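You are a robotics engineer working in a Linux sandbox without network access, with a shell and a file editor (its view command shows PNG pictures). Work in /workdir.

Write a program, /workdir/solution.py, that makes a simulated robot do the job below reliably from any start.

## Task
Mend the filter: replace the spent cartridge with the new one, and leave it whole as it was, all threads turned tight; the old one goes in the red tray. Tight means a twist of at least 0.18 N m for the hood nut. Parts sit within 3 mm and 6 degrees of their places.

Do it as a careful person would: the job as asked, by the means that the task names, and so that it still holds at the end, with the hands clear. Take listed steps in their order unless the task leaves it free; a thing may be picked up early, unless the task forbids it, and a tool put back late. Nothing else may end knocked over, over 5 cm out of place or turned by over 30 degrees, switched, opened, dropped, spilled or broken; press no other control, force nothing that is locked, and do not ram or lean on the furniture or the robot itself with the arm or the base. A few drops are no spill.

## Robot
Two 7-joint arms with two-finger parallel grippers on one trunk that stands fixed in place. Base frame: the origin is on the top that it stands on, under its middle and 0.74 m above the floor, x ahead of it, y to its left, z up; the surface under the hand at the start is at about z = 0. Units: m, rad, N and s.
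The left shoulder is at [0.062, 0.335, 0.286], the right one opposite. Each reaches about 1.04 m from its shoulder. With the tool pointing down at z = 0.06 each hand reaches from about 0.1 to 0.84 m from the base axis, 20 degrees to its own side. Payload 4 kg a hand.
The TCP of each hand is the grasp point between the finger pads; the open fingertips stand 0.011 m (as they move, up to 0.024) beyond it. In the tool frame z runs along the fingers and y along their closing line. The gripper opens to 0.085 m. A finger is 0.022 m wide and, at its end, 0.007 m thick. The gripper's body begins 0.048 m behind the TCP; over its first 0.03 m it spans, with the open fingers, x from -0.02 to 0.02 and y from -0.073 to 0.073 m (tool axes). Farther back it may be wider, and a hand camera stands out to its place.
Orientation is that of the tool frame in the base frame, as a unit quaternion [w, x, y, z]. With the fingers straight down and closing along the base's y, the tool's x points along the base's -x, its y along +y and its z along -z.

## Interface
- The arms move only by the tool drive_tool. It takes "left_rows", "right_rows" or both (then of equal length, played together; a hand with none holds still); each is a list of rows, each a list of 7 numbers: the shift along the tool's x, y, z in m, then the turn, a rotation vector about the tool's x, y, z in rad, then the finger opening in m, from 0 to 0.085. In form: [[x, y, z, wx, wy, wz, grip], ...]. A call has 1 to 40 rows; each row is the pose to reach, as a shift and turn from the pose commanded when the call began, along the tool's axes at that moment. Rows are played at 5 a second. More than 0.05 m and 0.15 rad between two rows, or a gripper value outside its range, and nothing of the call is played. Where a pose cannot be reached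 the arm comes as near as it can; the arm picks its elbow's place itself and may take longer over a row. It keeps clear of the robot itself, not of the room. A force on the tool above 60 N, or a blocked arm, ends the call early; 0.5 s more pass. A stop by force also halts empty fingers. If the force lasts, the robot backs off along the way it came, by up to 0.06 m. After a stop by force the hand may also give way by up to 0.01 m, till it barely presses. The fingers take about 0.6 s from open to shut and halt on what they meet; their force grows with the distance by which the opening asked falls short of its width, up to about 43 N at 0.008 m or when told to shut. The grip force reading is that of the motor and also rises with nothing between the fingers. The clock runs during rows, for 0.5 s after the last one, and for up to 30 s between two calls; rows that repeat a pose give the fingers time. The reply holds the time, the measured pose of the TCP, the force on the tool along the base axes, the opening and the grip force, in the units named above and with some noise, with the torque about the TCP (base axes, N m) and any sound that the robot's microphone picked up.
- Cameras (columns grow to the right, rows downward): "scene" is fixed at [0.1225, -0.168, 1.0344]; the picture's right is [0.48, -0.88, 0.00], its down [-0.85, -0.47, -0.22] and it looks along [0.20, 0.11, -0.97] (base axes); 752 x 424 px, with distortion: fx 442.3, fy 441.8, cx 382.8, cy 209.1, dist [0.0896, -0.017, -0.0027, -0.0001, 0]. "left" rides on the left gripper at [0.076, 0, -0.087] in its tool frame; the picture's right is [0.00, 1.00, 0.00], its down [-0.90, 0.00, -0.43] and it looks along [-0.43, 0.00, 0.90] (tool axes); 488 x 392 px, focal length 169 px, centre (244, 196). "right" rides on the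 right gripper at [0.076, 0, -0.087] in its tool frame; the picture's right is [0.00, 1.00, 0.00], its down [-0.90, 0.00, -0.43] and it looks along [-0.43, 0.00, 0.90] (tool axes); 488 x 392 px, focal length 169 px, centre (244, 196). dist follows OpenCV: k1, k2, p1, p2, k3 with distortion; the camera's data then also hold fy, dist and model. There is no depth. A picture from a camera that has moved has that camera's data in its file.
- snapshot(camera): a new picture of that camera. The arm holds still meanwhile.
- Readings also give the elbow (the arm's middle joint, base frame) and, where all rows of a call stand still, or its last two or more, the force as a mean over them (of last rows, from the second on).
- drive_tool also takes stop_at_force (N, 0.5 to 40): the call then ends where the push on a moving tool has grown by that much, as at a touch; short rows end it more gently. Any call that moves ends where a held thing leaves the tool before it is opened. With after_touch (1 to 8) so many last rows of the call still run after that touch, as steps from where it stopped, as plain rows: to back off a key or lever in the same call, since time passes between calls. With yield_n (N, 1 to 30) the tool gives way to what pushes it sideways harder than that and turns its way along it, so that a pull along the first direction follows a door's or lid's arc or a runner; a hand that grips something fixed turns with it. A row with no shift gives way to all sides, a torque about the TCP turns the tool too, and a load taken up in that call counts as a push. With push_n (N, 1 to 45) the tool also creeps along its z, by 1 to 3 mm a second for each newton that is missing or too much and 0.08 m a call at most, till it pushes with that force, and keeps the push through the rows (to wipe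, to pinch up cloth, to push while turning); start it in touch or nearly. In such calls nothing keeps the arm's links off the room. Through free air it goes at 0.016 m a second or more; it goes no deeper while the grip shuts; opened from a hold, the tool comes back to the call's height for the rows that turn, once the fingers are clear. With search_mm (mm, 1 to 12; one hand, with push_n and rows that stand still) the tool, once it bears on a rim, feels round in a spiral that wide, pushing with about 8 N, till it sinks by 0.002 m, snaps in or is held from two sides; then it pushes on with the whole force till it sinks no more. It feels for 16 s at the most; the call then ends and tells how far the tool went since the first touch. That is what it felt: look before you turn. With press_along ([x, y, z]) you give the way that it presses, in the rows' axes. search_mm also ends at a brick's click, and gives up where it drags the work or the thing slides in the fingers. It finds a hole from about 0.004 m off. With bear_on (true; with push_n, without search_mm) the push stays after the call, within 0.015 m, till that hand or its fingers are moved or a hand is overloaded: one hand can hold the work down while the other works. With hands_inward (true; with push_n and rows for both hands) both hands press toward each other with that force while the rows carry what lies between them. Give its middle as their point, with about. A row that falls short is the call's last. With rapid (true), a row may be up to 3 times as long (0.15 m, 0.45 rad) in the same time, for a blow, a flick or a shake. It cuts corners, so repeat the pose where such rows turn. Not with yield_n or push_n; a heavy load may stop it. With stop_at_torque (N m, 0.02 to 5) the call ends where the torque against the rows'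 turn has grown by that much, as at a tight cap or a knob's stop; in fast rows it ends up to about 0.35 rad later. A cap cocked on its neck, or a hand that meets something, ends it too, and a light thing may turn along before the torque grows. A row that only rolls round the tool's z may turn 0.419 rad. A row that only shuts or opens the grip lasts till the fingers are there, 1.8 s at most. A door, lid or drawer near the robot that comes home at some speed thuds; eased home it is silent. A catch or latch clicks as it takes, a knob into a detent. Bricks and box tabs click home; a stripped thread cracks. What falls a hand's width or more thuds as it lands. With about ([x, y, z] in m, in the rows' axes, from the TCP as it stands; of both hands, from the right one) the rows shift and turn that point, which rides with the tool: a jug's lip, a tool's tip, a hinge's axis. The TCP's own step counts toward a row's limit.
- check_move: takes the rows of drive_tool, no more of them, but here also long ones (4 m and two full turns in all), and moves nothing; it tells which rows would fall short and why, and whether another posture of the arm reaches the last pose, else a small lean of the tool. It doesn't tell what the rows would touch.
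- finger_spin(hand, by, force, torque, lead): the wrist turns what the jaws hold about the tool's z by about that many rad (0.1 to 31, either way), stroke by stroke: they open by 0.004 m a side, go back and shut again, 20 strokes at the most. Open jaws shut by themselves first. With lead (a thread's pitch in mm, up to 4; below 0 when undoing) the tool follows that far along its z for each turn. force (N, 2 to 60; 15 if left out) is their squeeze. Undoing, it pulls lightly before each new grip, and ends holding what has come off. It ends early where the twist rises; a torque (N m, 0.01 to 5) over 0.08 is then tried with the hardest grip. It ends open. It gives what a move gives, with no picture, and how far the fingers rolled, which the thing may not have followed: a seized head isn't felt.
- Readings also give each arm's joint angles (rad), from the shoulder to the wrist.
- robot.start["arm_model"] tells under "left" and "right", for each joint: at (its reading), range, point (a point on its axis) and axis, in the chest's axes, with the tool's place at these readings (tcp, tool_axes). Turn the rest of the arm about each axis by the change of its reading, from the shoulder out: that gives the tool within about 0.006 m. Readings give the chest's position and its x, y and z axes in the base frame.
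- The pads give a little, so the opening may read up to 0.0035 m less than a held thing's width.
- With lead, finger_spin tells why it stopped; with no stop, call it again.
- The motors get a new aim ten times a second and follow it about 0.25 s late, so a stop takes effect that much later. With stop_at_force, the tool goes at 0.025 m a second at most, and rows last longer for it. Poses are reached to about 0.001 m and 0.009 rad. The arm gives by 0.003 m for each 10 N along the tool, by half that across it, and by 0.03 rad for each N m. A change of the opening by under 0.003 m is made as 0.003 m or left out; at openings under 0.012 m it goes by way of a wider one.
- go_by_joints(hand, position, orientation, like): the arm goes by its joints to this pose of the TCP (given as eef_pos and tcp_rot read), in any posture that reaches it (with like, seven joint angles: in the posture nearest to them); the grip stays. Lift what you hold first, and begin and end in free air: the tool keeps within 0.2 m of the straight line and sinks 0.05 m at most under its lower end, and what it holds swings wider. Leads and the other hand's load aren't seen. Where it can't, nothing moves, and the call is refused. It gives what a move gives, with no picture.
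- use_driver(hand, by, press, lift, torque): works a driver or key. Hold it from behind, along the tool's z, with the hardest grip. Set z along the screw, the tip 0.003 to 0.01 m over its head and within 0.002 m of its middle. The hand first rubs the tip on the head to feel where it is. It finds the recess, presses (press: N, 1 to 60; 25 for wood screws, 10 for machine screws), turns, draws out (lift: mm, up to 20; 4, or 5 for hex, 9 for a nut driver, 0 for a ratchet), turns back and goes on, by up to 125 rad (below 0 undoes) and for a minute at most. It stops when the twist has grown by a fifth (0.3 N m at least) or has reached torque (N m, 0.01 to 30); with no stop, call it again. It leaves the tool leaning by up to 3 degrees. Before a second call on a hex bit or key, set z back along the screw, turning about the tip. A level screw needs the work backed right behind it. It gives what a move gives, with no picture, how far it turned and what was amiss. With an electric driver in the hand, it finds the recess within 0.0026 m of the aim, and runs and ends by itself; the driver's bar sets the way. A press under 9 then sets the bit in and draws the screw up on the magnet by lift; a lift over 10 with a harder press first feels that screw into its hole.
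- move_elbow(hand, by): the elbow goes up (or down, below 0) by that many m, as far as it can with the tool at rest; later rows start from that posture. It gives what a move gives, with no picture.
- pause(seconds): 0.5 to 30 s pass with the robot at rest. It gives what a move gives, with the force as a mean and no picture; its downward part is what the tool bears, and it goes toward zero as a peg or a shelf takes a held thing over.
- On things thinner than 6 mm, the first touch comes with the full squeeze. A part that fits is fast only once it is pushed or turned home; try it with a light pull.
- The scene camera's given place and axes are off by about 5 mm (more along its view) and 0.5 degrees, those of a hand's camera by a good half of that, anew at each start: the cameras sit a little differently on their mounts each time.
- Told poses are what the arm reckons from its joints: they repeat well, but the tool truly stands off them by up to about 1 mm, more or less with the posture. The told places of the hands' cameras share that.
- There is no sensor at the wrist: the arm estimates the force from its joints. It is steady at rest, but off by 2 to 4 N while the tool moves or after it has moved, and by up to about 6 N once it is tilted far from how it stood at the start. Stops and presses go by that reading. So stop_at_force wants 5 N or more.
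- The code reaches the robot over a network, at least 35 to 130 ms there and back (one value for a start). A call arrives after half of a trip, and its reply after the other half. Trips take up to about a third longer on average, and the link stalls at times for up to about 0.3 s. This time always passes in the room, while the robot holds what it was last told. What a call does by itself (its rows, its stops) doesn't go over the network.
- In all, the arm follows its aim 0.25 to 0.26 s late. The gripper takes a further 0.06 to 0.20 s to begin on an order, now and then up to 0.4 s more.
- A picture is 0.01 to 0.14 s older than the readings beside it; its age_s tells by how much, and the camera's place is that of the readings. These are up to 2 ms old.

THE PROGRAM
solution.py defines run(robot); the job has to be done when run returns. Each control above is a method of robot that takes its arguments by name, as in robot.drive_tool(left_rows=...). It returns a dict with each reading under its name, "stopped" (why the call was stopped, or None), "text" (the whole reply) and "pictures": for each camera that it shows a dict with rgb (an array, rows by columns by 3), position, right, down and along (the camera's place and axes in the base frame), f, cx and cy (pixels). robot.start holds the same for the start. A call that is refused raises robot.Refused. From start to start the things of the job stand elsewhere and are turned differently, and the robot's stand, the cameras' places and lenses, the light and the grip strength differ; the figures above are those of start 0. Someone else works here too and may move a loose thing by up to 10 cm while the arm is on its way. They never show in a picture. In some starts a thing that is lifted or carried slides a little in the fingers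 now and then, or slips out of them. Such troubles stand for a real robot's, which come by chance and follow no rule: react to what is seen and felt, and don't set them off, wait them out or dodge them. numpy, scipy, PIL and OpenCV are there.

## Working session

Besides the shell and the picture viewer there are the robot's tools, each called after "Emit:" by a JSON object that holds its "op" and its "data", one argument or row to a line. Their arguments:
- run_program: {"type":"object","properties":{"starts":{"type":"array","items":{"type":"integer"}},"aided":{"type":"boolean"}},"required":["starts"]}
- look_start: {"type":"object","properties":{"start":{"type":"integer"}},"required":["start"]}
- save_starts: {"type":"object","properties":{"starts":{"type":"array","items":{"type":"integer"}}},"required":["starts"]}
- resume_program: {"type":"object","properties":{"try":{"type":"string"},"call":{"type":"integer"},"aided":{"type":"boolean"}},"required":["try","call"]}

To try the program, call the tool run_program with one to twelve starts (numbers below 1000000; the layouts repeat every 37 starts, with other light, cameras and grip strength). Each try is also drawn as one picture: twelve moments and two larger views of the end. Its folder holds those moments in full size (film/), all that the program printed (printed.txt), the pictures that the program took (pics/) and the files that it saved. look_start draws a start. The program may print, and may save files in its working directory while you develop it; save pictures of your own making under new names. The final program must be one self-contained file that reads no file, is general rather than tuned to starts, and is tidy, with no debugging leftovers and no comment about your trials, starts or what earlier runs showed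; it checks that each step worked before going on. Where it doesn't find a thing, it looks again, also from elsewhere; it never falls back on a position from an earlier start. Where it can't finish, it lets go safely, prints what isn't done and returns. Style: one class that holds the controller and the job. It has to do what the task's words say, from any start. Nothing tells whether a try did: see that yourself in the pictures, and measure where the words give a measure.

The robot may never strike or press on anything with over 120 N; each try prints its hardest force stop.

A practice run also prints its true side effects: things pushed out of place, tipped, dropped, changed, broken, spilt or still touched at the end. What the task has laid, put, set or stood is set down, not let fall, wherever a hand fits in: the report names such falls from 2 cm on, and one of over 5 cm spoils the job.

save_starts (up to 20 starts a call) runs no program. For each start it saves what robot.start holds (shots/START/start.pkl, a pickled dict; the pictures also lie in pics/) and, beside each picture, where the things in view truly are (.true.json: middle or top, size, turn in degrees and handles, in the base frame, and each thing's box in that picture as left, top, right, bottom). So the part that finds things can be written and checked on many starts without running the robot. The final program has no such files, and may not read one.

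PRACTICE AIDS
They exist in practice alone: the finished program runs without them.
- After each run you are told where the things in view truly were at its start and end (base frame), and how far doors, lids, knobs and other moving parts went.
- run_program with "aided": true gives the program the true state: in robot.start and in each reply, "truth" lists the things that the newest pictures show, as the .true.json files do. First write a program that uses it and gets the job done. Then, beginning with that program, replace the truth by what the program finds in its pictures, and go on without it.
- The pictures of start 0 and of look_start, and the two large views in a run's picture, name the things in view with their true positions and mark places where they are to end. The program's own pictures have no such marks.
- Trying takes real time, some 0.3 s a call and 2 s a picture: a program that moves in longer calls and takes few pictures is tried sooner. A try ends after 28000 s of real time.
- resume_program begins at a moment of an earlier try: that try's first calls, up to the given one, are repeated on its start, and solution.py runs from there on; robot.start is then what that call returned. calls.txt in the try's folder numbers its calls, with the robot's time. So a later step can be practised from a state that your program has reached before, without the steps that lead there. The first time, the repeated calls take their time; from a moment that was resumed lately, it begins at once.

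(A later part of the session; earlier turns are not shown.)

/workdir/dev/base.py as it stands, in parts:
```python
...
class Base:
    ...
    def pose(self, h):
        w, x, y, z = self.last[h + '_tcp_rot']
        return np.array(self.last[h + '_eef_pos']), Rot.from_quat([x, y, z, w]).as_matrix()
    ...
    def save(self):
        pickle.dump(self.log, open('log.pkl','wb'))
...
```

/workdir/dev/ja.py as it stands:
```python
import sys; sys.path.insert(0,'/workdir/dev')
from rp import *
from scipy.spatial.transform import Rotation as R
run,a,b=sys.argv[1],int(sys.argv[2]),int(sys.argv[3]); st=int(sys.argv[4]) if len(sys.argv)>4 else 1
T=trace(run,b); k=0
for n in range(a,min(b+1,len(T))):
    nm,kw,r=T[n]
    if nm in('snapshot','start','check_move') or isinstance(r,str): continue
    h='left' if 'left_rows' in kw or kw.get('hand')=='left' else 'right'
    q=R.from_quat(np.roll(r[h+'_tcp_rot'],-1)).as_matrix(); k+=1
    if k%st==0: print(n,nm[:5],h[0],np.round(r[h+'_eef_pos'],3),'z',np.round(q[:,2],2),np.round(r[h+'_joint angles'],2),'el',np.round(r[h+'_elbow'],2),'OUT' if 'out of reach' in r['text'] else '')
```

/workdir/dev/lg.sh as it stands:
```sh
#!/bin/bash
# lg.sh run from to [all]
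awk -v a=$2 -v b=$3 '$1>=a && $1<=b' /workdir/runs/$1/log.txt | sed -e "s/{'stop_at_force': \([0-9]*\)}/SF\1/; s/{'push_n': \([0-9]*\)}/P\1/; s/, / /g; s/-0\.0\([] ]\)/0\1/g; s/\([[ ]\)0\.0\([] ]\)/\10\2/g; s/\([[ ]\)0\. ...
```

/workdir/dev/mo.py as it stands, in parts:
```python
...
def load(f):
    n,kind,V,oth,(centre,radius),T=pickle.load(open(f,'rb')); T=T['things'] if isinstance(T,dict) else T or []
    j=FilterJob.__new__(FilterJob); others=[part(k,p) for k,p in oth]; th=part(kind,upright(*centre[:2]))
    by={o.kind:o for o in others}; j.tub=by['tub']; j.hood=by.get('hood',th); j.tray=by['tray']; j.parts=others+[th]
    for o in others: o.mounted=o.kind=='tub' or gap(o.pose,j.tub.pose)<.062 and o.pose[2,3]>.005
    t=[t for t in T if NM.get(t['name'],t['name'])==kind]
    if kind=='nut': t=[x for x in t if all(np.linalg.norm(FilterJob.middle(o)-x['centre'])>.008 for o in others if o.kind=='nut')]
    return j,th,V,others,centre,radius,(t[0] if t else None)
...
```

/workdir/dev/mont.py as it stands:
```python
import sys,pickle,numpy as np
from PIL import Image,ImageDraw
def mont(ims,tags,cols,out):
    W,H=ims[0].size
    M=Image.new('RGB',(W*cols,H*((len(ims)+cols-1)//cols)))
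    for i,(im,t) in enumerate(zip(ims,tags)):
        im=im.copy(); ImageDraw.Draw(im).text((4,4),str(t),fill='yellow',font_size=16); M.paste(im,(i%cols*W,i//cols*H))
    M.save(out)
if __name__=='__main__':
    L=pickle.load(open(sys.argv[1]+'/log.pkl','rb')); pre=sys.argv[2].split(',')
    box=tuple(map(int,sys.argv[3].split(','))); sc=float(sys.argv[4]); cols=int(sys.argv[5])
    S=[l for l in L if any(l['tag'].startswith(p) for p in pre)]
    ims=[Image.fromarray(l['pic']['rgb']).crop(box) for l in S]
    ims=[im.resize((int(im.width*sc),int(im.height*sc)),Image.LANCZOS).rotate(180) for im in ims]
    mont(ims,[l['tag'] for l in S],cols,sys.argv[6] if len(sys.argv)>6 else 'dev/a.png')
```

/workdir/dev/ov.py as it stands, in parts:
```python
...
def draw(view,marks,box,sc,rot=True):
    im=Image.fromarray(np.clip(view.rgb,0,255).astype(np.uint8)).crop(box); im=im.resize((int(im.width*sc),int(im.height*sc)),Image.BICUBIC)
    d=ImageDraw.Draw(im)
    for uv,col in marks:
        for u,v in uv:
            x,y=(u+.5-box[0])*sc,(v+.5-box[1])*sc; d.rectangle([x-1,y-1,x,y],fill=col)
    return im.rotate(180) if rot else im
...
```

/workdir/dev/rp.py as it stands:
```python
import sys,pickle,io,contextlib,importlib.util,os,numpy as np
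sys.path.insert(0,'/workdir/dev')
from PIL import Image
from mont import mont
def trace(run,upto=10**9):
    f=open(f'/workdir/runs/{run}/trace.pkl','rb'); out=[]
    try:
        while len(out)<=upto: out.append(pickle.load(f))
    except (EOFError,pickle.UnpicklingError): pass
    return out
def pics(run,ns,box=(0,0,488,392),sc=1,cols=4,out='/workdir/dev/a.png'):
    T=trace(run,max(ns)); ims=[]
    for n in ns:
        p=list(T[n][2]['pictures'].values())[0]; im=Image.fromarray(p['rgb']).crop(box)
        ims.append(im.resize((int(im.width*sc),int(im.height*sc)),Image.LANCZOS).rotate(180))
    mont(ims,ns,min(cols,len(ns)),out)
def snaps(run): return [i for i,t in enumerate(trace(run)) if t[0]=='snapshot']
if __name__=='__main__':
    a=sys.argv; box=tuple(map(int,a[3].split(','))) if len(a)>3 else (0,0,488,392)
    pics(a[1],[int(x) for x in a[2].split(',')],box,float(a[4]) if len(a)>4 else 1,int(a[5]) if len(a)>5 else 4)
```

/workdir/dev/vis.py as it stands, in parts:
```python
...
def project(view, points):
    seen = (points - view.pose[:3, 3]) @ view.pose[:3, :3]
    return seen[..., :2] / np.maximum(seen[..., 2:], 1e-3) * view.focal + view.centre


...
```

```bash
cd /workdir; ls runs | sed 's/_.*//' | uniq -c | tr '\n' ' '; echo; grep -l "held thing left\|slipped" runs/*/log.txt | while read f; do echo "== $f"; grep -n -B1 -A0 "held thing left\|left the tool" $f | cut -c1-260 | sed -e 's/stopped in row/STOP/; s/; the commanded.*//' ; grep "slipped" $f | cut -c1-150; done
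```

```text
      1 003       1 004       1 005       1 006       1 007       1 008       1 009       1 010       1 011       2 012       6 013       1 014       1 015       4 016       4 017       3 018      12 019      10 020      10 021 
== runs/019_start11/log.txt
72-66 154.0    . r 5 [0.0001, 0.0, -0.0381, 0.0, -0.0, -0.0, 0.021]  -> [0.5379, 0.0334, 0.1594] w 0.0259 g 18.6 F [-1.1, -1.2, 0.0] T -0.14 j7 1.834 @249/23
73:67 157.7    . r 20 [-0.0731, -0.0029, -0.0001, -0.0085, 0.0004, 2.6195, 0.021]  -> [0.5918, 0.0244, 0.1588] w 0.0212 g 0.1 F [-1.1, 0.1, 0.5] T -0.06 j7 0.127 heard: thud STOP 15 (right hand): the held thing left the tool
--
377-338 573.9   spot 0.2 True [0.97 0.9 ] tub [481.4, 41.1, 33.0] 4.6 tilt0.0 f0.78 ERR [0.4, 0.1, -0.0] yaw 6.0 tilt 0 @861/55
378:339 576.6    . r 8 [0.0428, -0.0367, 0.0, 0.0055, 0.0138, -0.9247, 0.042]  -> [0.4765, 0.0862, 0.2402] w 0.0412 g 0.0 F [-1.3, -0.4, -0.5] T 0.01 j7 0.572 heard: thud STOP 8 (right hand): the held thing left the tool
67 157.7 TROUBLE the nut slipped out of the fingers ['put_aside', 'park', 'travel', 'move', 'drive'] @254/23
339 576.6 TROUBLE the new cartridge slipped out of the fingers ['put_on', 'hover', 'travel', 'move', 'drive'] @864/55
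== runs/019_start3/log.txt
172-161 338.5   gauge tub [288.8, 2.1, 33.0] -102.6 tilt0.0 f0.79 ERR [-1.2, -0.9, -0.0] yaw -103.0 tilt 0   @514/29
173:162 340.8    . l 8 [-0.0001, -0.0, -0.0729, -0.0, 0.0, -0.0, 0.042]  -> [0.2895, 0.0027, 0.1427] w 0.0413 g 0.0 F [0.5, -0.3, -2.2] T -0.02 j7 -0.367 STOP 8 (left hand): the held thing left the tool
162 340.8 TROUBLE the spent cartridge slipped out of the fingers ['discard', 'pick', 'move', 'drive'] @517/29
== runs/019_start30/log.txt
152-143 308.3    . l 7 [0.0, 0.0001, -0.0676, -0.0, 0.0, -0.0, 0.054]  -> [0.6312, 0.4453, 0.1395] w 0.0619 g 38.7 F [0.9, 0.7, -1.7] T -0.01 j7 -0.766 @485/26
153:144 311.0    . l 9 [0.1761, -0.0358, -0.0001, 0.0019, -0.004, 1.0465, 0.054]  -> [0.6309, 0.6251, 0.1391] w 0.0544 g 0.8 F [0.4, -1.4, 0.3] T 0.1 j7 0.379 STOP 9 (left hand): the held thing left the tool
144 311.0 TROUBLE the hood slipped out of the fingers ['put_aside', 'park', 'travel', 'move', 'drive'] @489/27
== runs/019_start7/log.txt
307-276 475.2   spot 0.2 True [0.94 0.96] tub [489.9, 396.7, 33.0] -100.8 tilt0.0 f0.62 ERR [-0.1, 1.7, -0.0] yaw -101.0 tilt 0 @778/47
308:277 477.4    . l 4 [0.0428, 0.0137, -0.0, -0.0073, 0.0135, 0.3249, 0.042]  -> [0.5337, 0.3883, 0.2396] w 0.0403 g 0.2 F [-0.6, -0.1, -0.4] T -0.09 j7 0.452 heard: thud STOP 4 (left hand): the held thing left the tool
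277 477.4 TROUBLE the new cartridge slipped out of the fingers ['put_on', 'hover', 'travel', 'move', 'drive'] @780/47
== runs/020_start3/log.txt
159-150 312.9    . l 7 [0.0001, -0.0, -0.0678, -0.0, 0.0, 0.0, 0.054]  -> [0.2831, -0.0016, 0.1399] w 0.0619 g 32.0 F [1.3, 0.9, -2.8] T -0.06 j7 0.82 @600/27
160:151 315.0    . l 7 [0.1664, 0.0264, -0.0001, -0.0001, 0.0033, -0.7026, 0.054]  -> [0.2419, -0.1205, 0.1396] w 0.0532 g 0.1 F [1.0, 0.0, -1.7] T -0.03 j7 0.173 STOP 5 (left hand): the held thing left the tool
--
185-179 374.2    . l 11 [0.0806, -0.0001, -0.0814, 0.0, 0.0, -0.0, 0.054]  -> [0.2028, -0.1441, 0.1486] w 0.0619 g 32.5 F [-0.4, 3.0, -2.0] T 0.24 j7 1.984 @684/42
186:180 376.5    . l 30 [0.027, 0.0108, 0.0267, -0.0039, -0.6639, -2.5698, 0.054]  -> [0.1937, -0.148, 0.1488] w 0.0536 g 0.1 F [0.4, 2.0, -1.9] T 0.16 j7 1.927 heard: thud STOP 8 (left hand): the held thing left the tool
151 315.0 TROUBLE the hood slipped out of the fingers ['put_aside', 'stand_up', 'park', 'set_down', 'travel', 'move', 'drive'] @602/27
180 376.5 TROUBLE the hood slipped out of the fingers ['put_aside', 'stand_up', 'park', 'set_down', 'travel', 'move', 'drive'] @688/42
== runs/020_start30/log.txt
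205-191 379.5   gauge new c [602.8, 290.9, 28.0] -97.2 tilt0.0 f0.99 ERR [-0.2, -0.1, -0.0] yaw -98.0 tilt 0   @738/32
206:192 380.9    . l 9 [-0.0, 0.0001, -0.0864, 0.0, -0.0, -0.0, 0.042]  -> [0.6005, 0.292, 0.1066] w 0.0424 g 0.0 F [0.2, -0.1, -2.6] T -0.09 j7 0.419 STOP 5 (left hand): the held thing left the tool
192 380.9 TROUBLE the new cartridge slipped out of the fingers ['put_on', 'pick', 'move', 'drive'] @739/32
== runs/020_start7/log.txt
160-150 317.6   gauge tub [494.3, 400.8, 33.0] -106.8 tilt0.0 f0.51 ERR [2.3, 0.8, -0.0] yaw -106.0 tilt 0   @655/30
161:151 319.9    . l 7 [0.0001, 0.0, -0.0683, 0.0, -0.0, -0.0, 0.054]  -> [0.492, 0.401, 0.1401] w 0.0511 g 0.0 F [1.4, 0.3, 0.0] T -0.08 j7 -0.731 STOP 7 (left hand): the held thing left the tool
151 319.9 TROUBLE the hood slipped out of the fingers ['put_aside', 'pick', 'move', 'drive'] @659/30
== runs/020_start9/log.txt
141-134 295.5   gauge  | held nut [585.1, 429.5, 126.5] -119.7 tilt0.1 f0.90 ERR [0.1, -0.5, -0.5] yaw 12.0 tilt 0  @566/25
142:135 300.1    . l 21 [-0.0001, -0.0001, 0.0982, 0.0016, -0.0001, 0.0014, 0.021] {'stop_at_force': 10} -> [0.5856, 0.4313, 0.065] w 0.0211 g 0.4 F [0.4, 0.3, 1.3] T 0.24 j7 0.237 STOP 20 (left hand): the held thing left the tool
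135 300.1 TROUBLE the nut slipped out of the fingers ['put_aside', 'stand_up', 'park', 'set_down', 'feel', 'move', 'drive'] @571/25
== runs/021_start10/log.txt
318-313 669.1   gauge tub [600.3, 368.6, 33.0] -133.6 tilt0.0 f0.74 ERR [0.3, -0.4, -0.0] yaw -134.0 tilt 0   @959/97
319:314 671.2    . l 8 [0.0001, 0.0001, -0.0784, 0.0, 0.0, -0.0, 0.042]  -> [0.6007, 0.3684, 0.1424] w 0.0413 g 0.2 F [-3.4, 0.0, 0.2] T 0.01 j7 -0.703 STOP 7 (left hand): the held thing left the tool
314 671.2 TROUBLE the spent cartridge slipped out of the fingers ['toss', 'pick', 'move', 'drive'] @961/97
```

```bash
cd /workdir; cat dev/mp.py; grep -h "spot.*tub" runs/021_start10/log.txt | sed -n 5p | cut -c1-150;  grep -h "spot.*tub" runs/021_start6/log.txt | sed -n 5p | cut -c1-150; python dev/mp.py 0,0,488,392 1 3 021_start6:113 021_start10:89 021_start4:111
```

```text
"""mp.py box scale cols run:n run:n ..."""
import sys; sys.path.insert(0,'/workdir/dev')
from rp import *
box=tuple(map(int,sys.argv[1].split(','))); sc=float(sys.argv[2]); ims=[]; names=[]
for a in sys.argv[4:]:
    run,n=a.split(':'); n=int(n); T=trace(run,n+12)
    n=next(i for i in range(n,len(T)) if T[i][0]=='snapshot' and T[i][1]['camera']!='scene')
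    im=Image.fromarray(list(T[n][2]['pictures'].values())[0]['rgb']).crop(box)
    ims.append(im.resize((int(im.width*sc),int(im.height*sc)),Image.LANCZOS).rotate(180)); names.append(run[4:]+':%d'%n)
mont(ims,names,min(int(sys.argv[3]),len(ims)),'/workdir/dev/a.png')
11 33.1   spot 0.0 True [0.93] tub [599.3, 374.0, 33.0] 41.3 tilt0.0 f0.72 ERR [-1.7, 3.0, 0.0] yaw -139.0 tilt 0 @77/19
11 35.3   spot 0.0 True [0.92] tub [232.8, -42.4, 33.0] 56.2 tilt0.0 f0.61 ERR [0.8, 2.6, 0.0] yaw -124.0 tilt 0 @88/19
```

View /workdir/dev/a.png

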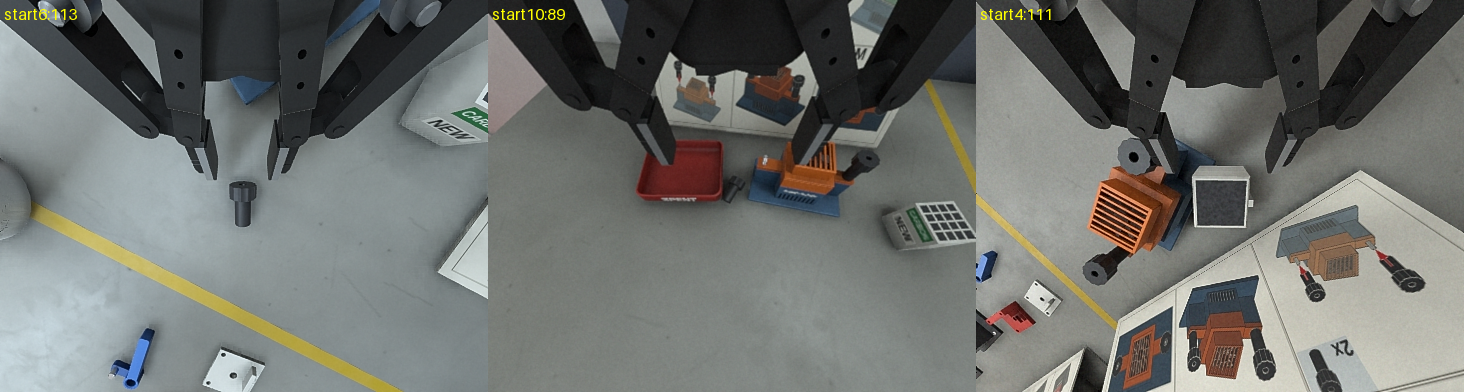

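```bash
cd /workdir; python - <<'E'
import sys; sys.path.insert(0,'dev')
from rp import *
T=trace('021_start6',160)
for n in (114,115,158,159): print(n,T[n][2]['text'][:1200].split('right_eef')[0], T[n][2]['text'].split('\n')[-3:])
E
python dev/ja.py 021_start6 153 160; ls runs/021_start6/film; W=200 dev/lg.sh 021_start6 0 110 | grep -i "tub" | tail -3
```

```text
114 time: 256.6
left_eef_pos: [0.2669, -0.1623, 0.056]
left_tcp_rot: [0.152, 0.827, -0.473, 0.263]
left_ft_force: [-0.2, -1.8, -0.1]
left_wrist_torque: [0.15, -0.45, -0.04]
left_width: 0.0383
left_grasp_force: 0.1
left_joint angles: [1.213, 0.693, -0.028, 2.162, -0.37, -0.346, 0.201]
left_elbow: [0.159, 0.0799, 0.6099]
 ['chest position: [0.0001, -0.0001, 0.2859]', 'chest axes: [[1.0, 0.0, 0.0], [0.0, 1.0, 0.0], [0.0, 0.0, 1.0]]', "stopped in row 3 (left hand): the force on the tool changed by as much as was asked; the commanded pose now lies on the row's line, as far along as the tool got"]
115 time: 257.6
left_eef_pos: [0.2672, -0.1631, 0.0562]
left_tcp_rot: [0.153, 0.826, -0.474, 0.266]
left_ft_force: [0.1, -2.5, 0.7]
left_wrist_torque: [0.36, -0.28, 0.01]
left_width: 0.0383
left_grasp_force: 0.0
left_joint angles: [1.218, 0.693, -0.024, 2.164, -0.374, -0.353, 0.202]
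left_elbow: [0.1579, 0.0789, 0.609]
 ['chest position: [0.0001, -0.0001, 0.2859]', 'chest axes: [[1.0, 0.0, 0.0], [0.0, 1.0, 0.0], [0.0, 0.0, 1.0]]', "stopped in row 2 (left hand): the force on the tool changed by as much as was asked; the commanded pose now lies on the row's line, as far along as the tool got"]
158 time: 355.2
left_eef_pos: [0.3156, -0.1227, 0.0483]
left_tcp_rot: [0.152, 0.825, -0.478, 0.261]
left_ft_force: [0.2, -2.4, 2.4]
left_wrist_torque: [0.36, -0.32, 0.17]
left_width: 0.0383
left_grasp_force: 0.0
left_joint angles: [0.775, 0.749, -0.387, 2.203, -0.522, -0.456, 0.616]
left_elbow: [0.2669, 0.1352, 0.5961]
 ['chest position: [0.0001, -0.0001, 0.2859]', 'chest axes: [[1.0, 0.0, 0.0], [0.0, 1.0, 0.0], [0.0, 0.0, 1.0]]', "stopped in row 5 (left hand): the force on the tool changed by as much as was asked; the commanded pose now lies on the row's line, as far along as the tool got"]
159 time: 356.3
left_eef_pos: [0.3154, -0.1224, 0.0478]
left_tcp_rot: [0.15, 0.825, -0.481, 0.258]
left_ft_force: [-0.9, -1.1, 4.2]
left_wrist_torque: [0.53, -0.09, -0.01]
left_width: 0.0383
left_grasp_force: 0.1
left_joint angles: [0.78, 0.747, -0.38, 2.201, -0.524, -0.445, 0.62]
left_elbow: [0.2659, 0.1349, 0.5958]
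 ['chest position: [0.0001, -0.0001, 0.2859]', 'chest axes: [[1.0, 0.0, 0.0], [0.0, 1.0, 0.0], [0.0, 0.0, 1.0]]', "stopped in row 3 (left hand): the force on the tool changed by as much as was asked; the commanded pose now lies on the row's line, as far along as the tool got"]
154 drive l [ 0.322 -0.133  0.141] z [ 0.3  -0.51 -0.81] [ 0.95  0.48 -0.15  2.13 -0.68 -0.12  0.69] el [0.18 0.18 0.66] 
155 drive l [ 0.312 -0.116  0.14 ] z [ 0.3  -0.51 -0.81] [ 0.9   0.45 -0.21  2.19 -0.66 -0.16  0.67] el [0.18 0.19 0.67] 
156 drive l [ 0.312 -0.116  0.058] z [ 0.29 -0.51 -0.81] [ 0.76  0.72 -0.41  2.24 -0.52 -0.48  0.6 ] el [0.26 0.14 0.6 ] 
158 drive l [ 0.316 -0.123  0.048] z [ 0.29 -0.5  -0.82] [ 0.78  0.75 -0.39  2.2  -0.52 -0.46  0.62] el [0.27 0.14 0.6 ] 
159 drive l [ 0.315 -0.122  0.048] z [ 0.28 -0.5  -0.82] [ 0.78  0.75 -0.38  2.2  -0.52 -0.44  0.62] el [0.27 0.13 0.6 ] 
160 drive l [ 0.305 -0.105  0.076] z [ 0.29 -0.5  -0.81] [ 0.76  0.65 -0.4   2.27 -0.53 -0.43  0.6 ] el [0.25 0.16 0.62] 
00_0s.png
01_42s.png
02_69s.png
03_93s.png
04_121s.png
05_157s.png
06_217s.png
07_273s.png
08_348s.png
09_443s.png
10_559s.png
11_695s.png
53 125.8 gauge tub [237.5 -39.7 33.0] -115.8 tilt0.0 f0.79 ERR [-.5 1.3 0] yaw -116.0 tilt 0 @236/23
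58 137.1 gauge tub [238.1 -38.8 33.0] -115.5 tilt0.0 f0.82 ERR [.1 1.2 0] yaw -116.0 tilt 0 @255/24
63 148.6 gauge tub [238.2 -38.2 33.0] -115.2 tilt0.0 f0.75 ERR [-.8 .8 0] yaw -115.0 tilt 0 @272/24
```

```bash
cd /workdir; cat dev/mo.py; ls runs/021_start24/mo* runs/021_start29/mo* runs/021_start4/mo* | tr '\n' ' '; python dev/mo.py '021_start24/mo11[0-9].pkl' '021_start24/mo9*.pkl' '021_start29/mo8*' '021_start4/mo30*'
```

```text
"""replays saved make_out calls: mo.py glob... ; overlays to dev/a.png"""
import sys,time,glob,pickle,re; sys.path.insert(0,'/workdir/dev')
import numpy as np
from ov import draw; from mont import mont
from PIL import Image
exec(open('/workdir/dev/vis.py').read()+open('/workdir/dev/job.py').read())
np.set_printoptions(suppress=True,linewidth=200,precision=1)
NM={'fan hood':'hood','hood nut':'nut'}
def load(f):
    n,kind,V,oth,(centre,radius),T=pickle.load(open(f,'rb')); T=T['things'] if isinstance(T,dict) else T or []
    j=FilterJob.__new__(FilterJob); others=[part(k,p) for k,p in oth]; th=part(kind,upright(*centre[:2]))
    by={o.kind:o for o in others}; j.tub=by['tub']; j.hood=by.get('hood',th); j.tray=by['tray']; j.parts=others+[th]
    for o in others: o.mounted=o.kind=='tub' or gap(o.pose,j.tub.pose)<.062 and o.pose[2,3]>.005
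    t=[t for t in T if NM.get(t['name'],t['name'])==kind]
    if kind=='nut': t=[x for x in t if all(np.linalg.norm(FilterJob.middle(o)-x['centre'])>.008 for o in others if o.kind=='nut')]
    return j,th,V,others,centre,radius,(t[0] if t else None)
if __name__=='__main__':
  ims=[];tags=[]; _sf=search_fallen; FS=[]
  def search_fallen(*a):
    r=_sf(*a); FS[:]=[x[0] for x in r]; return r
  for f in [f for g in sys.argv[1:] for f in sorted(glob.glob('/workdir/runs/'+g+'.pkl'))]:
    j,th,V,others,centre,radius,t=load(f); t0=time.time()
    ok=j.make_out(th,V,others,centre,radius); tag=re.sub(r'.*runs/|start|.pkl','',f)
    if ok: fit(V,j.scene(),[([th],(0,)*6)],(1.5,))
    print(tag,th.kind[:5],len(V),ok,'s%.2f f%.2f'%(max(FS or [0]),getattr(th,'fitted',0)),*(((j.middle(th)-t['centre'])*1e3,'tilt %.0f/%s z%.0f d%.0f'%(np.degrees(np.arccos(np.clip(th.pose[2,2],-1,1))),t['tilt'],t['centre'][2]*1e3,1e3*np.linalg.norm((t['centre']-centre)[:2]))) if t else ('unseen',)),'%.0fs'%(time.time()-t0),flush=True)
    c=np.array(t['centre']) if t else j.middle(th); v=V[1]; p=project(v,c).astype(int); r=int((0.04 if th.kind=='nut' else .065)*169/np.linalg.norm(v.pose[:3,3]-c)); box=(p[0]-r,p[1]-r,p[0]+r,p[1]+r)
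    ims.append(draw(v,[(outline(v,j.scene(),th).pixels,'red')] if ok else [],box,100/r).resize((200,200))); tags.append(tag[4:])
    ims.append(Image.fromarray((255*likeness(v,FALLEN[th.kind][0])).astype(np.uint8)).convert('RGB').crop(box).resize((200,200)).rotate(180)); tags.append('')
  mont(ims,tags,6,'/workdir/dev/a.png')
runs/021_start24/mo117.pkl runs/021_start24/mo125.pkl runs/021_start24/mo133.pkl runs/021_start24/mo141.pkl runs/021_start24/mo149.pkl runs/021_start24/mo175.pkl runs/021_start24/mo266.pkl runs/021_start24/mo284.pkl runs/021_start24/mo30.pkl runs/021_start24/mo319.pkl runs/021_start24/mo344.pkl runs/021_start24/mo383.pkl runs/021_start24/mo391.pkl runs/021_start24/mo399.pkl runs/021_start24/mo407.pkl runs/021_start24/mo421.pkl runs/021_start24/mo56.pkl runs/021_start24/mo96.pkl runs/021_start29/mo103.pkl runs/021_start29/mo146.pkl runs/021_start29/mo171.pkl runs/021_start29/mo189.pkl runs/021_start29/mo195.pkl runs/021_start29/mo421.pkl runs/021_start29/mo427.pkl runs/021_start29/mo433.pkl runs/021_start29/mo445.pkl runs/021_start29/mo451.pkl runs/021_start29/mo457.pkl runs/021_start29/mo463.pkl runs/021_start29/mo469.pkl runs/021_start29/mo477.pkl runs/021_start29/mo489.pkl runs/021_start29/mo495.pkl runs/021_start29/mo501.pkl runs/021_start29/mo507.pkl runs/021_start29/mo513.pkl runs/021_start29/mo521.pkl runs/021_start29/mo532.pkl runs/021_start29/mo538.pkl runs/021_start29/mo544.pkl runs/021_start29/mo550.pkl runs/021_start29/mo556.pkl runs/021_start29/mo564.pkl runs/021_start29/mo568.pkl runs/021_start29/mo586.pkl runs/021_start29/mo592.pkl runs/021_start29/mo598.pkl runs/021_start29/mo604.pkl runs/021_start29/mo610.pkl runs/021_start29/mo618.pkl runs/021_start29/mo622.pkl runs/021_start29/mo628.pkl runs/021_start29/mo640.pkl runs/021_start29/mo646.pkl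 runs/021_start29/mo652.pkl runs/021_start29/mo658.pkl runs/021_start29/mo664.pkl runs/021_start29/mo672.pkl runs/021_start29/mo676.pkl runs/021_start29/mo682.pkl runs/021_start29/mo688.pkl runs/021_start29/mo87.pkl runs/021_start4/mo106.pkl runs/021_start4/mo135.pkl runs/021_start4/mo147.pkl runs/021_start4/mo185.pkl runs/021_start4/mo303.pkl runs/021_start4/mo313.pkl runs/021_start4/mo328.pkl runs/021_start4/mo33.pkl runs/021_start4/mo338.pkl runs/021_start4/mo353.pkl runs/021_start4/mo363.pkl runs/021_start4/mo41.pkl runs/021_start4/mo77.pkl runs/021_start4/mo98.pkl 021_29/mo87 nut 3 False s0.80 f0.34 [104.6  77.6  -0.5] tilt 0/180 z21 d130 7s
021_4/mo303 new c 4 True s0.98 f0.72 [1.1 0.2 0.7] tilt 89/90 z25 d74 11s
```

View /workdir/dev/a.png

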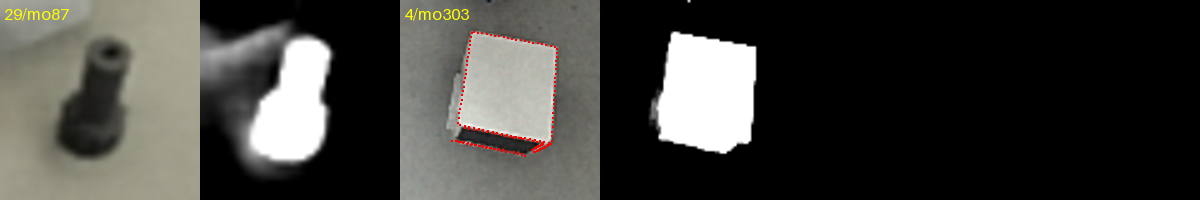

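```bash
cd /workdir; cat > dev/mv.py <<'E'
"""all views of saved make_out calls, cropped round the truth"""
import sys; sys.argv,A=sys.argv[:1],sys.argv[1:]
sys.path.insert(0,'/workdir/dev')
from mo import *
ims=[];tags=[]
for g in A:
    j,th,V,others,centre,radius,t=load('/workdir/runs/'+g+'.pkl'); c=np.array(t['centre'])
    for v in (V*4)[:4]:
        p=project(v,c).astype(int); r=int((0.04 if th.kind=='nut' else .06)*169/np.linalg.norm(v.pose[:3,3]-c)); box=(p[0]-r,p[1]-r,p[0]+r,p[1]+r)
        ims.append(draw(v,[],box,100/r).resize((180,180))); tags.append(g[9:])
mont(ims,tags,8,'/workdir/dev/a.png')
E
python dev/mv.py 021_start24/mo{30,56,96,117,141,175} 021_start4/mo{98,313}
```

```text
(no output)
```

View /workdir/dev/a.png

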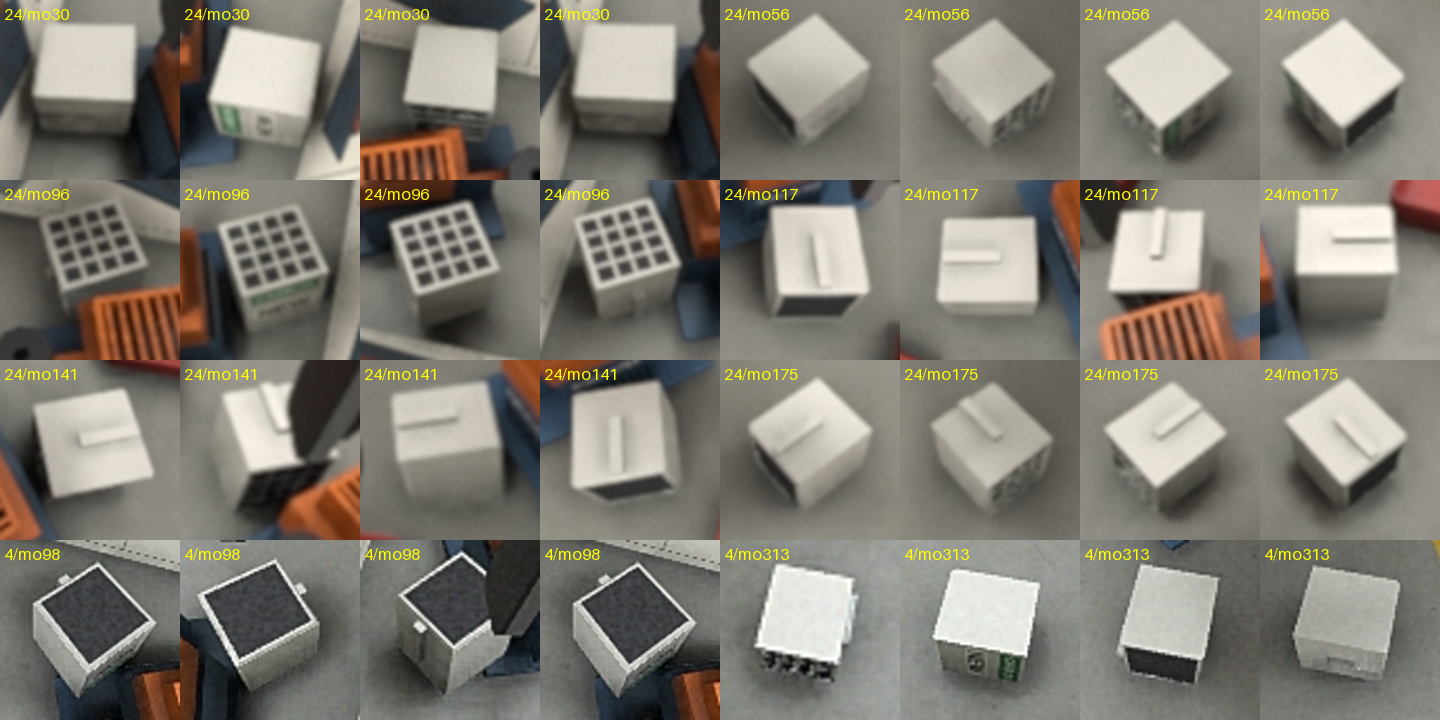

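```bash
cd /workdir; python - <<'E'
import sys,glob; sys.path.insert(0,'dev')
from rp import *
for run in sorted(glob.glob('runs/020*'))+['runs/019_start%d'%k for k in (3,7,11,30)]:
    T=trace(run[5:]); J={'left':[],'right':[]}
    for nm,kw,r in T[1:]:
        if nm=='drive_tool' and not isinstance(r,str):
            h='left' if 'left_rows' in kw else 'right'; J[h].append(r[h+'_joint angles']+[r[h+'_elbow'][2]])
    h=max(J,key=lambda h:len(J[h])); a=np.array(J[h]); print(run[5:],h,'min',a.min(0).round(2),'max',a.max(0).round(2))
    del T
E
```

```text
020_start1 left min [ 0.16  0.06 -1.4   1.17 -1.03  0.44 -1.94  0.5 ] max [1.87 1.04 1.42 2.44 1.07 1.42 2.44 0.7 ]
020_start11 right min [ 0.04  0.4  -1.35  1.06 -0.99  0.4  -2.41  0.45] max [1.43 1.18 1.27 2.17 1.14 1.47 2.03 0.68]
020_start12 left min [ 0.5   0.16 -1.32  0.99 -0.84  0.46 -1.89  0.49] max [2.18 1.09 1.19 2.49 1.05 1.34 2.24 0.7 ]
020_start13 left min [ 0.23  0.32 -1.37  1.5  -0.85  0.55 -1.8   0.51] max [1.76 1.04 1.08 2.02 1.06 1.38 2.23 0.69]
020_start18 right min [-0.    0.14 -1.74  1.2  -0.94  0.3  -2.49  0.46] max [2.   1.17 1.48 2.44 1.21 1.4  2.08 0.7 ]
020_start2 left min [ 0.2   0.04 -1.37  1.13 -1.02  0.28 -2.02  0.49] max [1.8  1.04 1.41 2.46 1.07 1.44 2.35 0.71]
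020_start3 left min [ 0.    0.27 -1.37  1.31 -1.11  0.39 -2.01  0.5 ] max [1.86 1.03 1.1  2.21 1.06 1.38 2.25 0.69]
020_start30 left min [-0.7   0.32 -1.22  0.26 -1.02  0.77 -2.19  0.4 ] max [0.98 1.29 1.7  2.01 1.04 1.63 2.6  0.68]
020_start7 left min [-1.2   0.1  -1.45  0.98 -0.88  0.48 -2.34  0.52] max [0.72 1.   1.19 2.3  1.05 1.37 2.34 0.7 ]
020_start9 left min [-1.04  0.46 -1.23  0.21 -0.99  0.61 -2.08  0.41] max [0.45 1.27 1.19 1.88 1.01 1.58 2.29 0.66]
019_start3 left min [ 0.    0.25 -1.35  1.48 -0.8   0.38 -2.02  0.52] max [2.18 1.01 1.7  2.26 1.06 1.49 2.31 0.69]
019_start7 left min [-0.9   0.25 -1.33  0.62 -0.84  0.47 -2.13  0.47] max [0.77 1.12 1.16 2.17 1.06 1.48 2.31 0.69]
019_start11 right min [-0.14  0.47 -1.2   0.73 -0.98  0.5  -2.52  0.46] max [1.42 1.15 1.23 2.03 1.01 1.57 2.03 0.66]
019_start30 left min [-0.65  0.58 -1.2   0.04 -0.93  0.74 -2.11  0.39] max [0.42 1.32 1.12 1.78 1.03 1.61 2.22 0.64]
```

```bash
cd /workdir; W=250 dev/lg.sh 021_start10 361 384 all | cut -c1-200; W=200 dev/lg.sh 021_start35 318 368 all | grep -v "out of reach" | cut -c1-170
```

```text
361 773.3 . l 2 [.0006 0 0 .0019 -.0029 -.0036 .069] -> [.6043 .4887 .0563] w .0691 g 0 F [-.3 .6 -1.3] T .12 j7 -1.077 @1084/122
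361 773.3 GRIP spent cartridge 90 slant 1 swing .54 cost .5 @1084/122
362 775.0 . l 1 [0 0 0 0 0 0 .042] -> [.6048 .4891 .0561] w .05 g 28.3 F [-1.2 .8 -.1] T .11 j7 -1.075 @1085/122
363 775.0 gauge spent [606.7 485.8 25.0] -135.6 tilt88.7 f0.84 ERR [.7 -1.2 0] yaw 75.0 tilt 90 @1086/122
364 777.7 . l 9 [-.0018 -.0001 -.0867 0 0 0 .042] -> [.6048 .4883 .1437] w .05 g 28.0 F [-.8 0 -2.4] T -.04 j7 -1.014 @1089/122
365 779.5 . l 5 [.0246 .0898 -.0004 -.0036 .0204 -.1761 .042] -> [.6865 .4446 .1428] w .05 g 28.4 F [-1.1 0 -.4] T .18 j7 -1.171 @1091/122
366 779.5 gauge | held spent [688.4 440.5 110.7] -115.4 tilt88.5 f0.89 ERR [.4 -2.5 -1.3] yaw 42.0 tilt 91 @1092/122
366 779.5 spot 0 True [.98] tray [751.6 538.4 4.0] 65.3 tilt0.0 f0.19 ERR [-.4 -.6 0] yaw -114.0 tilt None @1093/122
367 783.1 . l 12 [.0905 -.0822 -.0014 .0013 -.0003 1.4161 .042] -> [.6678 .5657 .1436] w .05 g 28.1 F [1.0 .3 -.3] T .2 j7 .407 @1096/122
368 783.1 gauge | held spent [666.2 563.3 111.3] 175.9 tilt89.2 f0.90 ERR [-.8 -.7 -.7] yaw -37.0 tilt 91 @1097/122
368 783.1 spot 0 True [.97] tray [753.2 538.4 4.0] 66.7 tilt0.0 f0.18 ERR [1.2 -.6 0] yaw -114.0 tilt None @1097/123
369 785.0 . l 4 [.0761 -.0003 0 .0128 .0278 -.0229 .042] -> [.7368 .5343 .144] w .05 g 29.1 F [-2.0 -.3 -1.7] T .11 j7 .496 @1099/123
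370 785.0 gauge | held spent [736.4 532.7 109.2] 7.8 tilt91.0 f0.90 ERR [-.6 -.3 -.8] yaw -11.0 tilt 93 @1100/123
371 789.3 . l 16 [-.0017 .0015 .072 -.013 -.0157 -.0013 .042] SF10 -> [.7374 .534 .0724] w .05 g 28.7 F [-.8 1.2 -.4] T .17 j7 .461 @1105/123
372 791.7 . l 9 [-.0002 .0001 .0152 .0004 .0001 -.0003 .042] SF7 -> [.7374 .5331 .0634] w .05 g 28.4 F [-1.1 -.6 1.2] T .2 j7 .457 STOP 9: the force on the tool changed by as much as was asked; the co
372 791.7 bear True spent cartridge [ .2 -.4 -.5] @1108/123
373 792.8 . l 1 [0 0 0 0 0 0 .066] -> [.7374 .5331 .0632] w .0664 g .1 F [-.7 -.4 .5] T .18 j7 .457 @1109/123
374 794.8 . l 7 [.0003 -.0001 -.0765 0 0 0 .066] -> [.7373 .5334 .1397] w .0659 g 0 F [.3 -.6 -.6] T -.04 j7 .541 @1110/123
375 795.9 . l 2 [-.0001 -.0002 0 -.0011 .0017 0 .066] -> [.7373 .5336 .1396] w .0659 g .1 F [.4 -.8 -.6] T -.04 j7 .539 @1111/123
376 797.1 . l 3 [.0001 -.0001 -.0251 .0254 .0309 .0002 .085] -> [.7374 .5341 .1645] w .0853 g .1 F [.3 -1.1 .7] T .07 j7 .499 @1112/123
377 800.5 . l 14 [-.0054 .0456 -.0014 -.0497 -.0079 1.6681 .085] -> [.7143 .4946 .1647] w .0853 g .1 F [.6 0 .1] T .18 j7 2.0 @1115/123
379 804.1 . l 14 [-.0452 -.0449 -.0003 .1542 .0049 -1.5679 .085] -> [.7756 .5129 .166] w .0853 g .1 F [0 -.9 .4] T .34 j7 .567 @1118/123
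381 807.8 . l 14 [-.0454 -.0449 0 .0127 0 -1.5713 .085] -> [.7576 .5733 .1646] w .0853 g .2 F [-.2 -.5 .4] T .27 j7 -.92 @1121/123
383 811.4 . l 14 [-.0446 -.0443 -.0087 .1566 -.0059 -1.567 .085] -> [.697 .5553 .1645] w .0853 g 0 F [-.5 -.1 .5] T .11 j7 -2.527 @1125/123
384 811.4 LOCATE True 4 [.92 .91 .9 ] spent [737.6 534.9 29.5] -80.7 tilt89.8 f0.47 ERR [1.6 2.9 .5] yaw 47.0 tilt 90 @1136/130
384 811.4 STEP toss hood @1136/130
318 673.8 . r 2 [.0005 -.0002 -.0002 -.0008 -.0039 .0014 .069] -> [.111 .1584 .0472] w .0691 g .1 F [.9 1.9 -1.5] T .15 j7 .496 @967/111
318 673.8 GRIP spent cartridge 45 slant 46 swing .21 cost 2.2 @967/111
319 674.9 . r 1 [0 0 0 0 0 0 .042] -> [.1109 .1584 .0473] w .0543 g 41.4 F [.8 .8 -1.5] T .15 j7 .496 @968/111
320 674.9 gauge spent [106.3 181.9 22.8] -174.3 tilt90.9 f0.89 ERR [-1.7 -.1 -2.2] yaw -20.0 tilt 90 @970/111
321 677.8 . r 11 [.0812 -.0003 -.0775 0 0 0 .042] -> [.111 .1588 .1594] w .0543 g 39.9 F [-.6 1.5 -2.3] T .06 j7 .361 @974/111
322 680.7 . r 12 [-.1225 .2618 -.1292 -.0575 -.8075 .1286 .042] -> [.3908 .0099 .1601] w .0543 g 40.9 F [-1.2 1.7 -.4] T .06 j7 .436 @977/111
323 680.7 gauge | held spent [389.2 8.4 125.0] 178.5 tilt44.1 f0.56 ERR [-1.8 -1.6 -2.0] yaw 89.0 tilt 137 @979/111
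323 680.7 spot 0 True [.96] tray [380.4 88.0 4.0] 9.6 tilt0.0 f0.28 ERR [.4 0 0] yaw 10.0 tilt None @979/111
324 682.2 . r 3 [.0268 -.0014 -.0005 .0003 .0013 -.1789 .042] -> [.3903 .0376 .1599] w .0543 g 40.7 F [.1 1.2 .5] T .1 j7 .555 @981/111
325 682.2 gauge | held spent [389.0 35.8 124.9] -171.5 tilt44.3 f0.95 ERR [-1.0 -2.2 -2.1] yaw 99.0 tilt 137 @982/111
325 682.2 spot 0 True [.96] tray [380.4 88.0 4.0] 9.6 tilt0.0 f0.26 ERR [.4 0 0] yaw 10.0 tilt None @983/111
326 685.2 . r 7 [.0751 -.0003 0 -.0169 -.7443 .0032 .042] -> [.3782 .112 .1594] w .0543 g 40.3 F [-.4 1.2 1.2] T .16 j7 .651 @986/111
327 685.2 gauge | held spent [380.5 87.2 134.2] -170.3 tilt2.4 f0.94 ERR [-1.5 -3.8 -.8] yaw 99.0 tilt 178 @987/112
328 690.0 . r 20 [.0639 -.001 .0694 .0108 -.0145 -.0096 .042] SF10 -> [.3788 .1116 .0655] w .0543 g 40.6 F [-1.3 .8 2.4] T .32 j7 .595 @992/112
329 692.3 . r 9 [.0103 0 .0109 -.0002 .0001 .0007 .042] SF7 -> [.3789 .112 .0563] w .0543 g 40.9 F [.1 .7 4.3] T .16 j7 .595 STOP 9: the force on the tool changed by as m
329 692.3 bear True spent cartridge [-.1 .3 -1.2] @994/112
330 693.4 . r 1 [0 0 0 0 0 0 .0703] -> [.3789 .112 .0562] w .0705 g .1 F [.1 1.1 3.7] T .16 j7 .595 @996/112
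331 696.0 . r 4 [0 0 -.0349 0 0 0 .0703] -> [.3757 .137 .0834] w .0705 g .1 F [-.3 1.2 2.0] T .21 j7 .691 @998/112
335 699.6 TROUBLE the arm doesn't get to where it should ['discard' 'set_down' 'release' 'move'] @1001/112
339 703.0 TROUBLE the arm doesn't get to where it should ['draw_back' 'release' 'move'] @1004/112
340 704.0 . r 2 [-.0014 .0001 -.0016 0 0 0 .0703] -> [.3717 .1419 .14] w .0705 g .1 F [.2 2.5 2.1] T -.04 j7 .764 @1005/112
341 704.9 . r 2 [-.0003 .0004 .0001 .0014 -.0006 .0006 .0703] -> [.3716 .1419 .1399] w .0705 g .1 F [.2 2.5 2.0] T -.03 j7 .764 @1005/112
342 706.1 . r 3 [-.0163 .0007 -.0191 -.0407 .0579 .0372 .085] -> [.3722 .1417 .1651] w .0853 g .1 F [-.5 1.1 1.9] T .21 j7 .742 @1007/112
343 710.2 . r 18 [-.0436 -.0453 .0282 -.4324 .582 -1.4979 .085] -> [.3362 .0832 .1656] w .0853 g .1 F [.2 2.3 1.6] T .15 j7 2.292 @1010/112
345 713.4 . r 13 [-.0449 .0452 .0006 .0004 .0005 1.571 .085] -> [.3746 .134 .1649] w .0853 g .1 F [-.8 -.4 1.2] T .09 j7 .923 @1013/112
347 716.6 . r 13 [-.0456 .045 -.0001 0 0 1.5719 .085] -> [.4258 .0943 .1651] w .0853 g 0 F [.8 1.4 .6] T .17 j7 -.335 @1016/112
349 719.8 . r 13 [-.0454 .0449 0 -.0009 -.0001 1.5698 .085] -> [.3859 .0441 .1651] w .0853 g .1 F [-.5 1.1 1.3] T .12 j7 -1.648 @1020/112
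350 719.8 LOCATE True 4 [.87 .87 .87] spent [377.9 89.2 30.5] 98.9 tilt0.7 f0.66 ERR [-4.1 -.8 -1.5] yaw 99.0 tilt 180 @1030/120
351 731.8 . r 13 [-.0463 .0006 .0253 .0101 -.0067 -1.5879 .069] -> [.38 .0899 .1397] w .0691 g 0 F [-1.0 .8 .2] T .11 j7 -.319 @1037/120
352 734.3 . r 10 [-.0004 .0008 .0416 .0004 .001 .0013 .069] SF10 -> [.379 .0894 .0977] w .0691 g 0 F [-.8 1.3 .7] T .11 j7 -.29 @1039/121
353 734.3 gauge spent [377.1 88.7 28.8] 98.5 tilt2.5 f0.92 ERR [-4.9 -1.3 -3.2] yaw 99.0 tilt 180 @1040/121
354 736.8 . r 9 [-.0019 .0008 .0365 -.0002 .0391 .0081 .069] SF10 -> [.3779 .0883 .0621] w .0691 g 0 F [.8 2.3 1.3] T .02 j7 -.283 @1042/121
355 736.8 gauge spent [377.1 88.9 29.4] 98.7 tilt2.4 f0.88 ERR [-4.9 -1.1 -2.6] yaw 99.0 tilt 180 @1043/121
356 737.8 . r 2 [-.0001 -.0003 -.0007 -.0086 -.0013 -.0053 .069] -> [.3775 .0883 .0621] w .0691 g 0 F [-2.2 1.2 -.3] T .08 j7 -.29 @1044/121
356 737.8 GRIP spent cartridge 0 slant 3 swing -.78 cost .8 @1044/121
357 739.4 . r 1 [0 0 0 0 0 0 .042] -> [.3774 .0887 .0622] w .05 g 32.4 F [-1.0 1.7 .7] T .08 j7 -.29 @1045/121
358 739.4 gauge spent [377.4 88.4 29.8] 98.9 tilt2.4 f0.91 ERR [-4.6 -.6 -2.2] yaw 99.0 tilt 180 @1046/121
359 741.9 . r 9 [.0036 -.0001 -.0852 0 0 0 .042] -> [.3773 .0894 .1479] w .05 g 32.0 F [-.5 .9 0] T .1 j7 -.36 @1049/121
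360 743.2 . r 4 [-.0727 .002 -.0031 -.0006 -.0437 -.0128 .042] -> [.3053 .0758 .1471] w .05 g 32.0 F [-.1 1.5 -1.0] T .12 j7 -.401 @1050/121
361 743.2 gauge | held spent [303.0 74.9 114.4] 99.8 tilt1.1 f0.80 ERR [-6.0 -1.1 -2.6] yaw 100.0 tilt 177 @1051/121
361 743.2 spot 0 True [.95] tray [378.8 88.0 4.0] 8.9 tilt0.0 f0.19 ERR [-1.2 0 0] yaw 10.0 tilt None @1051/121
362 745.0 . r 4 [.074 -.0004 .0001 .0002 .016 .013 .042] -> [.3786 .0889 .1471] w .05 g 32.6 F [-.8 .2 .1] T .16 j7 -.339 @1053/121
363 745.0 gauge | held spent [376.7 88.3 114.0] 98.8 tilt0.4 f0.81 ERR [-6.3 -.7 -3.0] yaw 99.0 tilt 178 @1054/121
364 749.0 . r 16 [-.0011 .0002 .0741 -.0007 .0019 -.0003 .042] SF10 -> [.3788 .0881 .0736] w .05 g 32.3 F [.5 1.5 .2] T .1 j7 -.286 @1059/121
365 751.3 . r 9 [-.0003 -.0001 .0151 -.0004 .0007 -.0005 .042] SF7 -> [.3794 .0889 .0628] w .05 g 32.2 F [.1 1.2 2.6] T 0 j7 -.284 STOP 9: the force on the tool changed b
365 751.3 bear True spent cartridge [ .8 .4 -2.3] @1062/121
366 752.3 . r 1 [0 0 0 0 0 0 .066] -> [.3794 .0889 .0627] w .0659 g .1 F [.7 1.3 2.0] T .02 j7 -.284 @1063/121
367 754.2 . r 7 [.0014 0 -.0771 0 0 0 .066] -> [.3797 .0892 .14] w .0659 g .1 F [.6 .9 -1.1] T -.08 j7 -.358 @1064/121
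368 754.2 spot 0 True [.88] spent [380.1 87.5 32.0] 99.1 tilt0.0 f0.71 ERR [-3.9 -2.5 0] yaw 99.0 tilt 180 @1065/122
368 754.2 STEP toss hood @1065/122
```

```bash
cd /workdir; python dev/ja.py 021_start4 275 284; grep -l "leant" runs/*/log.txt; ls runs/021_start4/film; python - <<'E'
from PIL import Image
im=Image.open('/workdir/runs/021_start4/film/10_'+[f for f in __import__('os').listdir('/workdir/runs/021_start4/film') if f.startswith('10_')][0][3:]); print(im.size); im.thumbnail((900,900)); im.save('/workdir/dev/a.png')
E
```

```text
275 drive l [ 0.424 -0.149  0.182] z [-0.  0. -1.] [ 0.52  1.4  -1.94  1.03 -1.54 -1.97  3.06] el [0.43 0.14 0.36] OUT
276 drive l [ 0.411 -0.151  0.182] z [ 0.07 -0.16 -0.99] [ 0.4   1.41 -1.94  1.31 -1.54 -1.82  3.06] el [0.45 0.18 0.36] OUT
277 drive l [ 0.406 -0.151  0.182] z [ 0.09 -0.26 -0.96] [ 0.34  1.44 -1.98  1.47 -1.5  -1.76  3.06] el [0.46 0.2  0.34] OUT
278 drive l [ 0.4   -0.152  0.182] z [ 0.12 -0.35 -0.93] [ 0.26  1.37 -1.86  1.59 -1.55 -1.55  3.06] el [0.46 0.24 0.38] OUT
279 drive l [ 0.312 -0.173  0.183] z [-0.07 -0.98  0.18] [-0.26  2.13 -1.45  2.08  0.59 -0.16  3.08] el [0.4  0.43 0.07] OUT
280 drive l [ 0.312 -0.173  0.183] z [-0.07 -0.98  0.18] [-0.26  2.13 -1.45  2.08  0.59 -0.17  3.08] el [0.4  0.43 0.07] 
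281 drive l [ 0.316 -0.124  0.183] z [ 0.33 -0.94 -0.08] [ 0.03  1.65 -1.14  2.53  0.35 -1.38  3.06] el [0.48 0.32 0.26] OUT
282 drive l [ 0.316 -0.124  0.182] z [ 0.33 -0.94 -0.08] [ 0.03  1.66 -1.14  2.53  0.35 -1.37  3.06] el [0.48 0.33 0.26] OUT
283 drive l [ 0.317 -0.123  0.182] z [ 0.34 -0.94 -0.09] [ 0.04  1.65 -1.14  2.53  0.35 -1.4   3.06] el [0.48 0.32 0.26] OUT
284 drive l [ 0.317 -0.123  0.181] z [ 0.34 -0.94 -0.09] [ 0.04  1.65 -1.14  2.53  0.35 -1.39  3.06] el [0.48 0.32 0.26] OUT
runs/016_start7/log.txt
runs/021_start4/log.txt
00_0s.png
01_43s.png
02_70s.png
03_114s.png
04_146s.png
05_188s.png
06_246s.png
07_321s.png
08_405s.png
09_508s.png
10_639s.png
11_760s.png
(640, 400)
```

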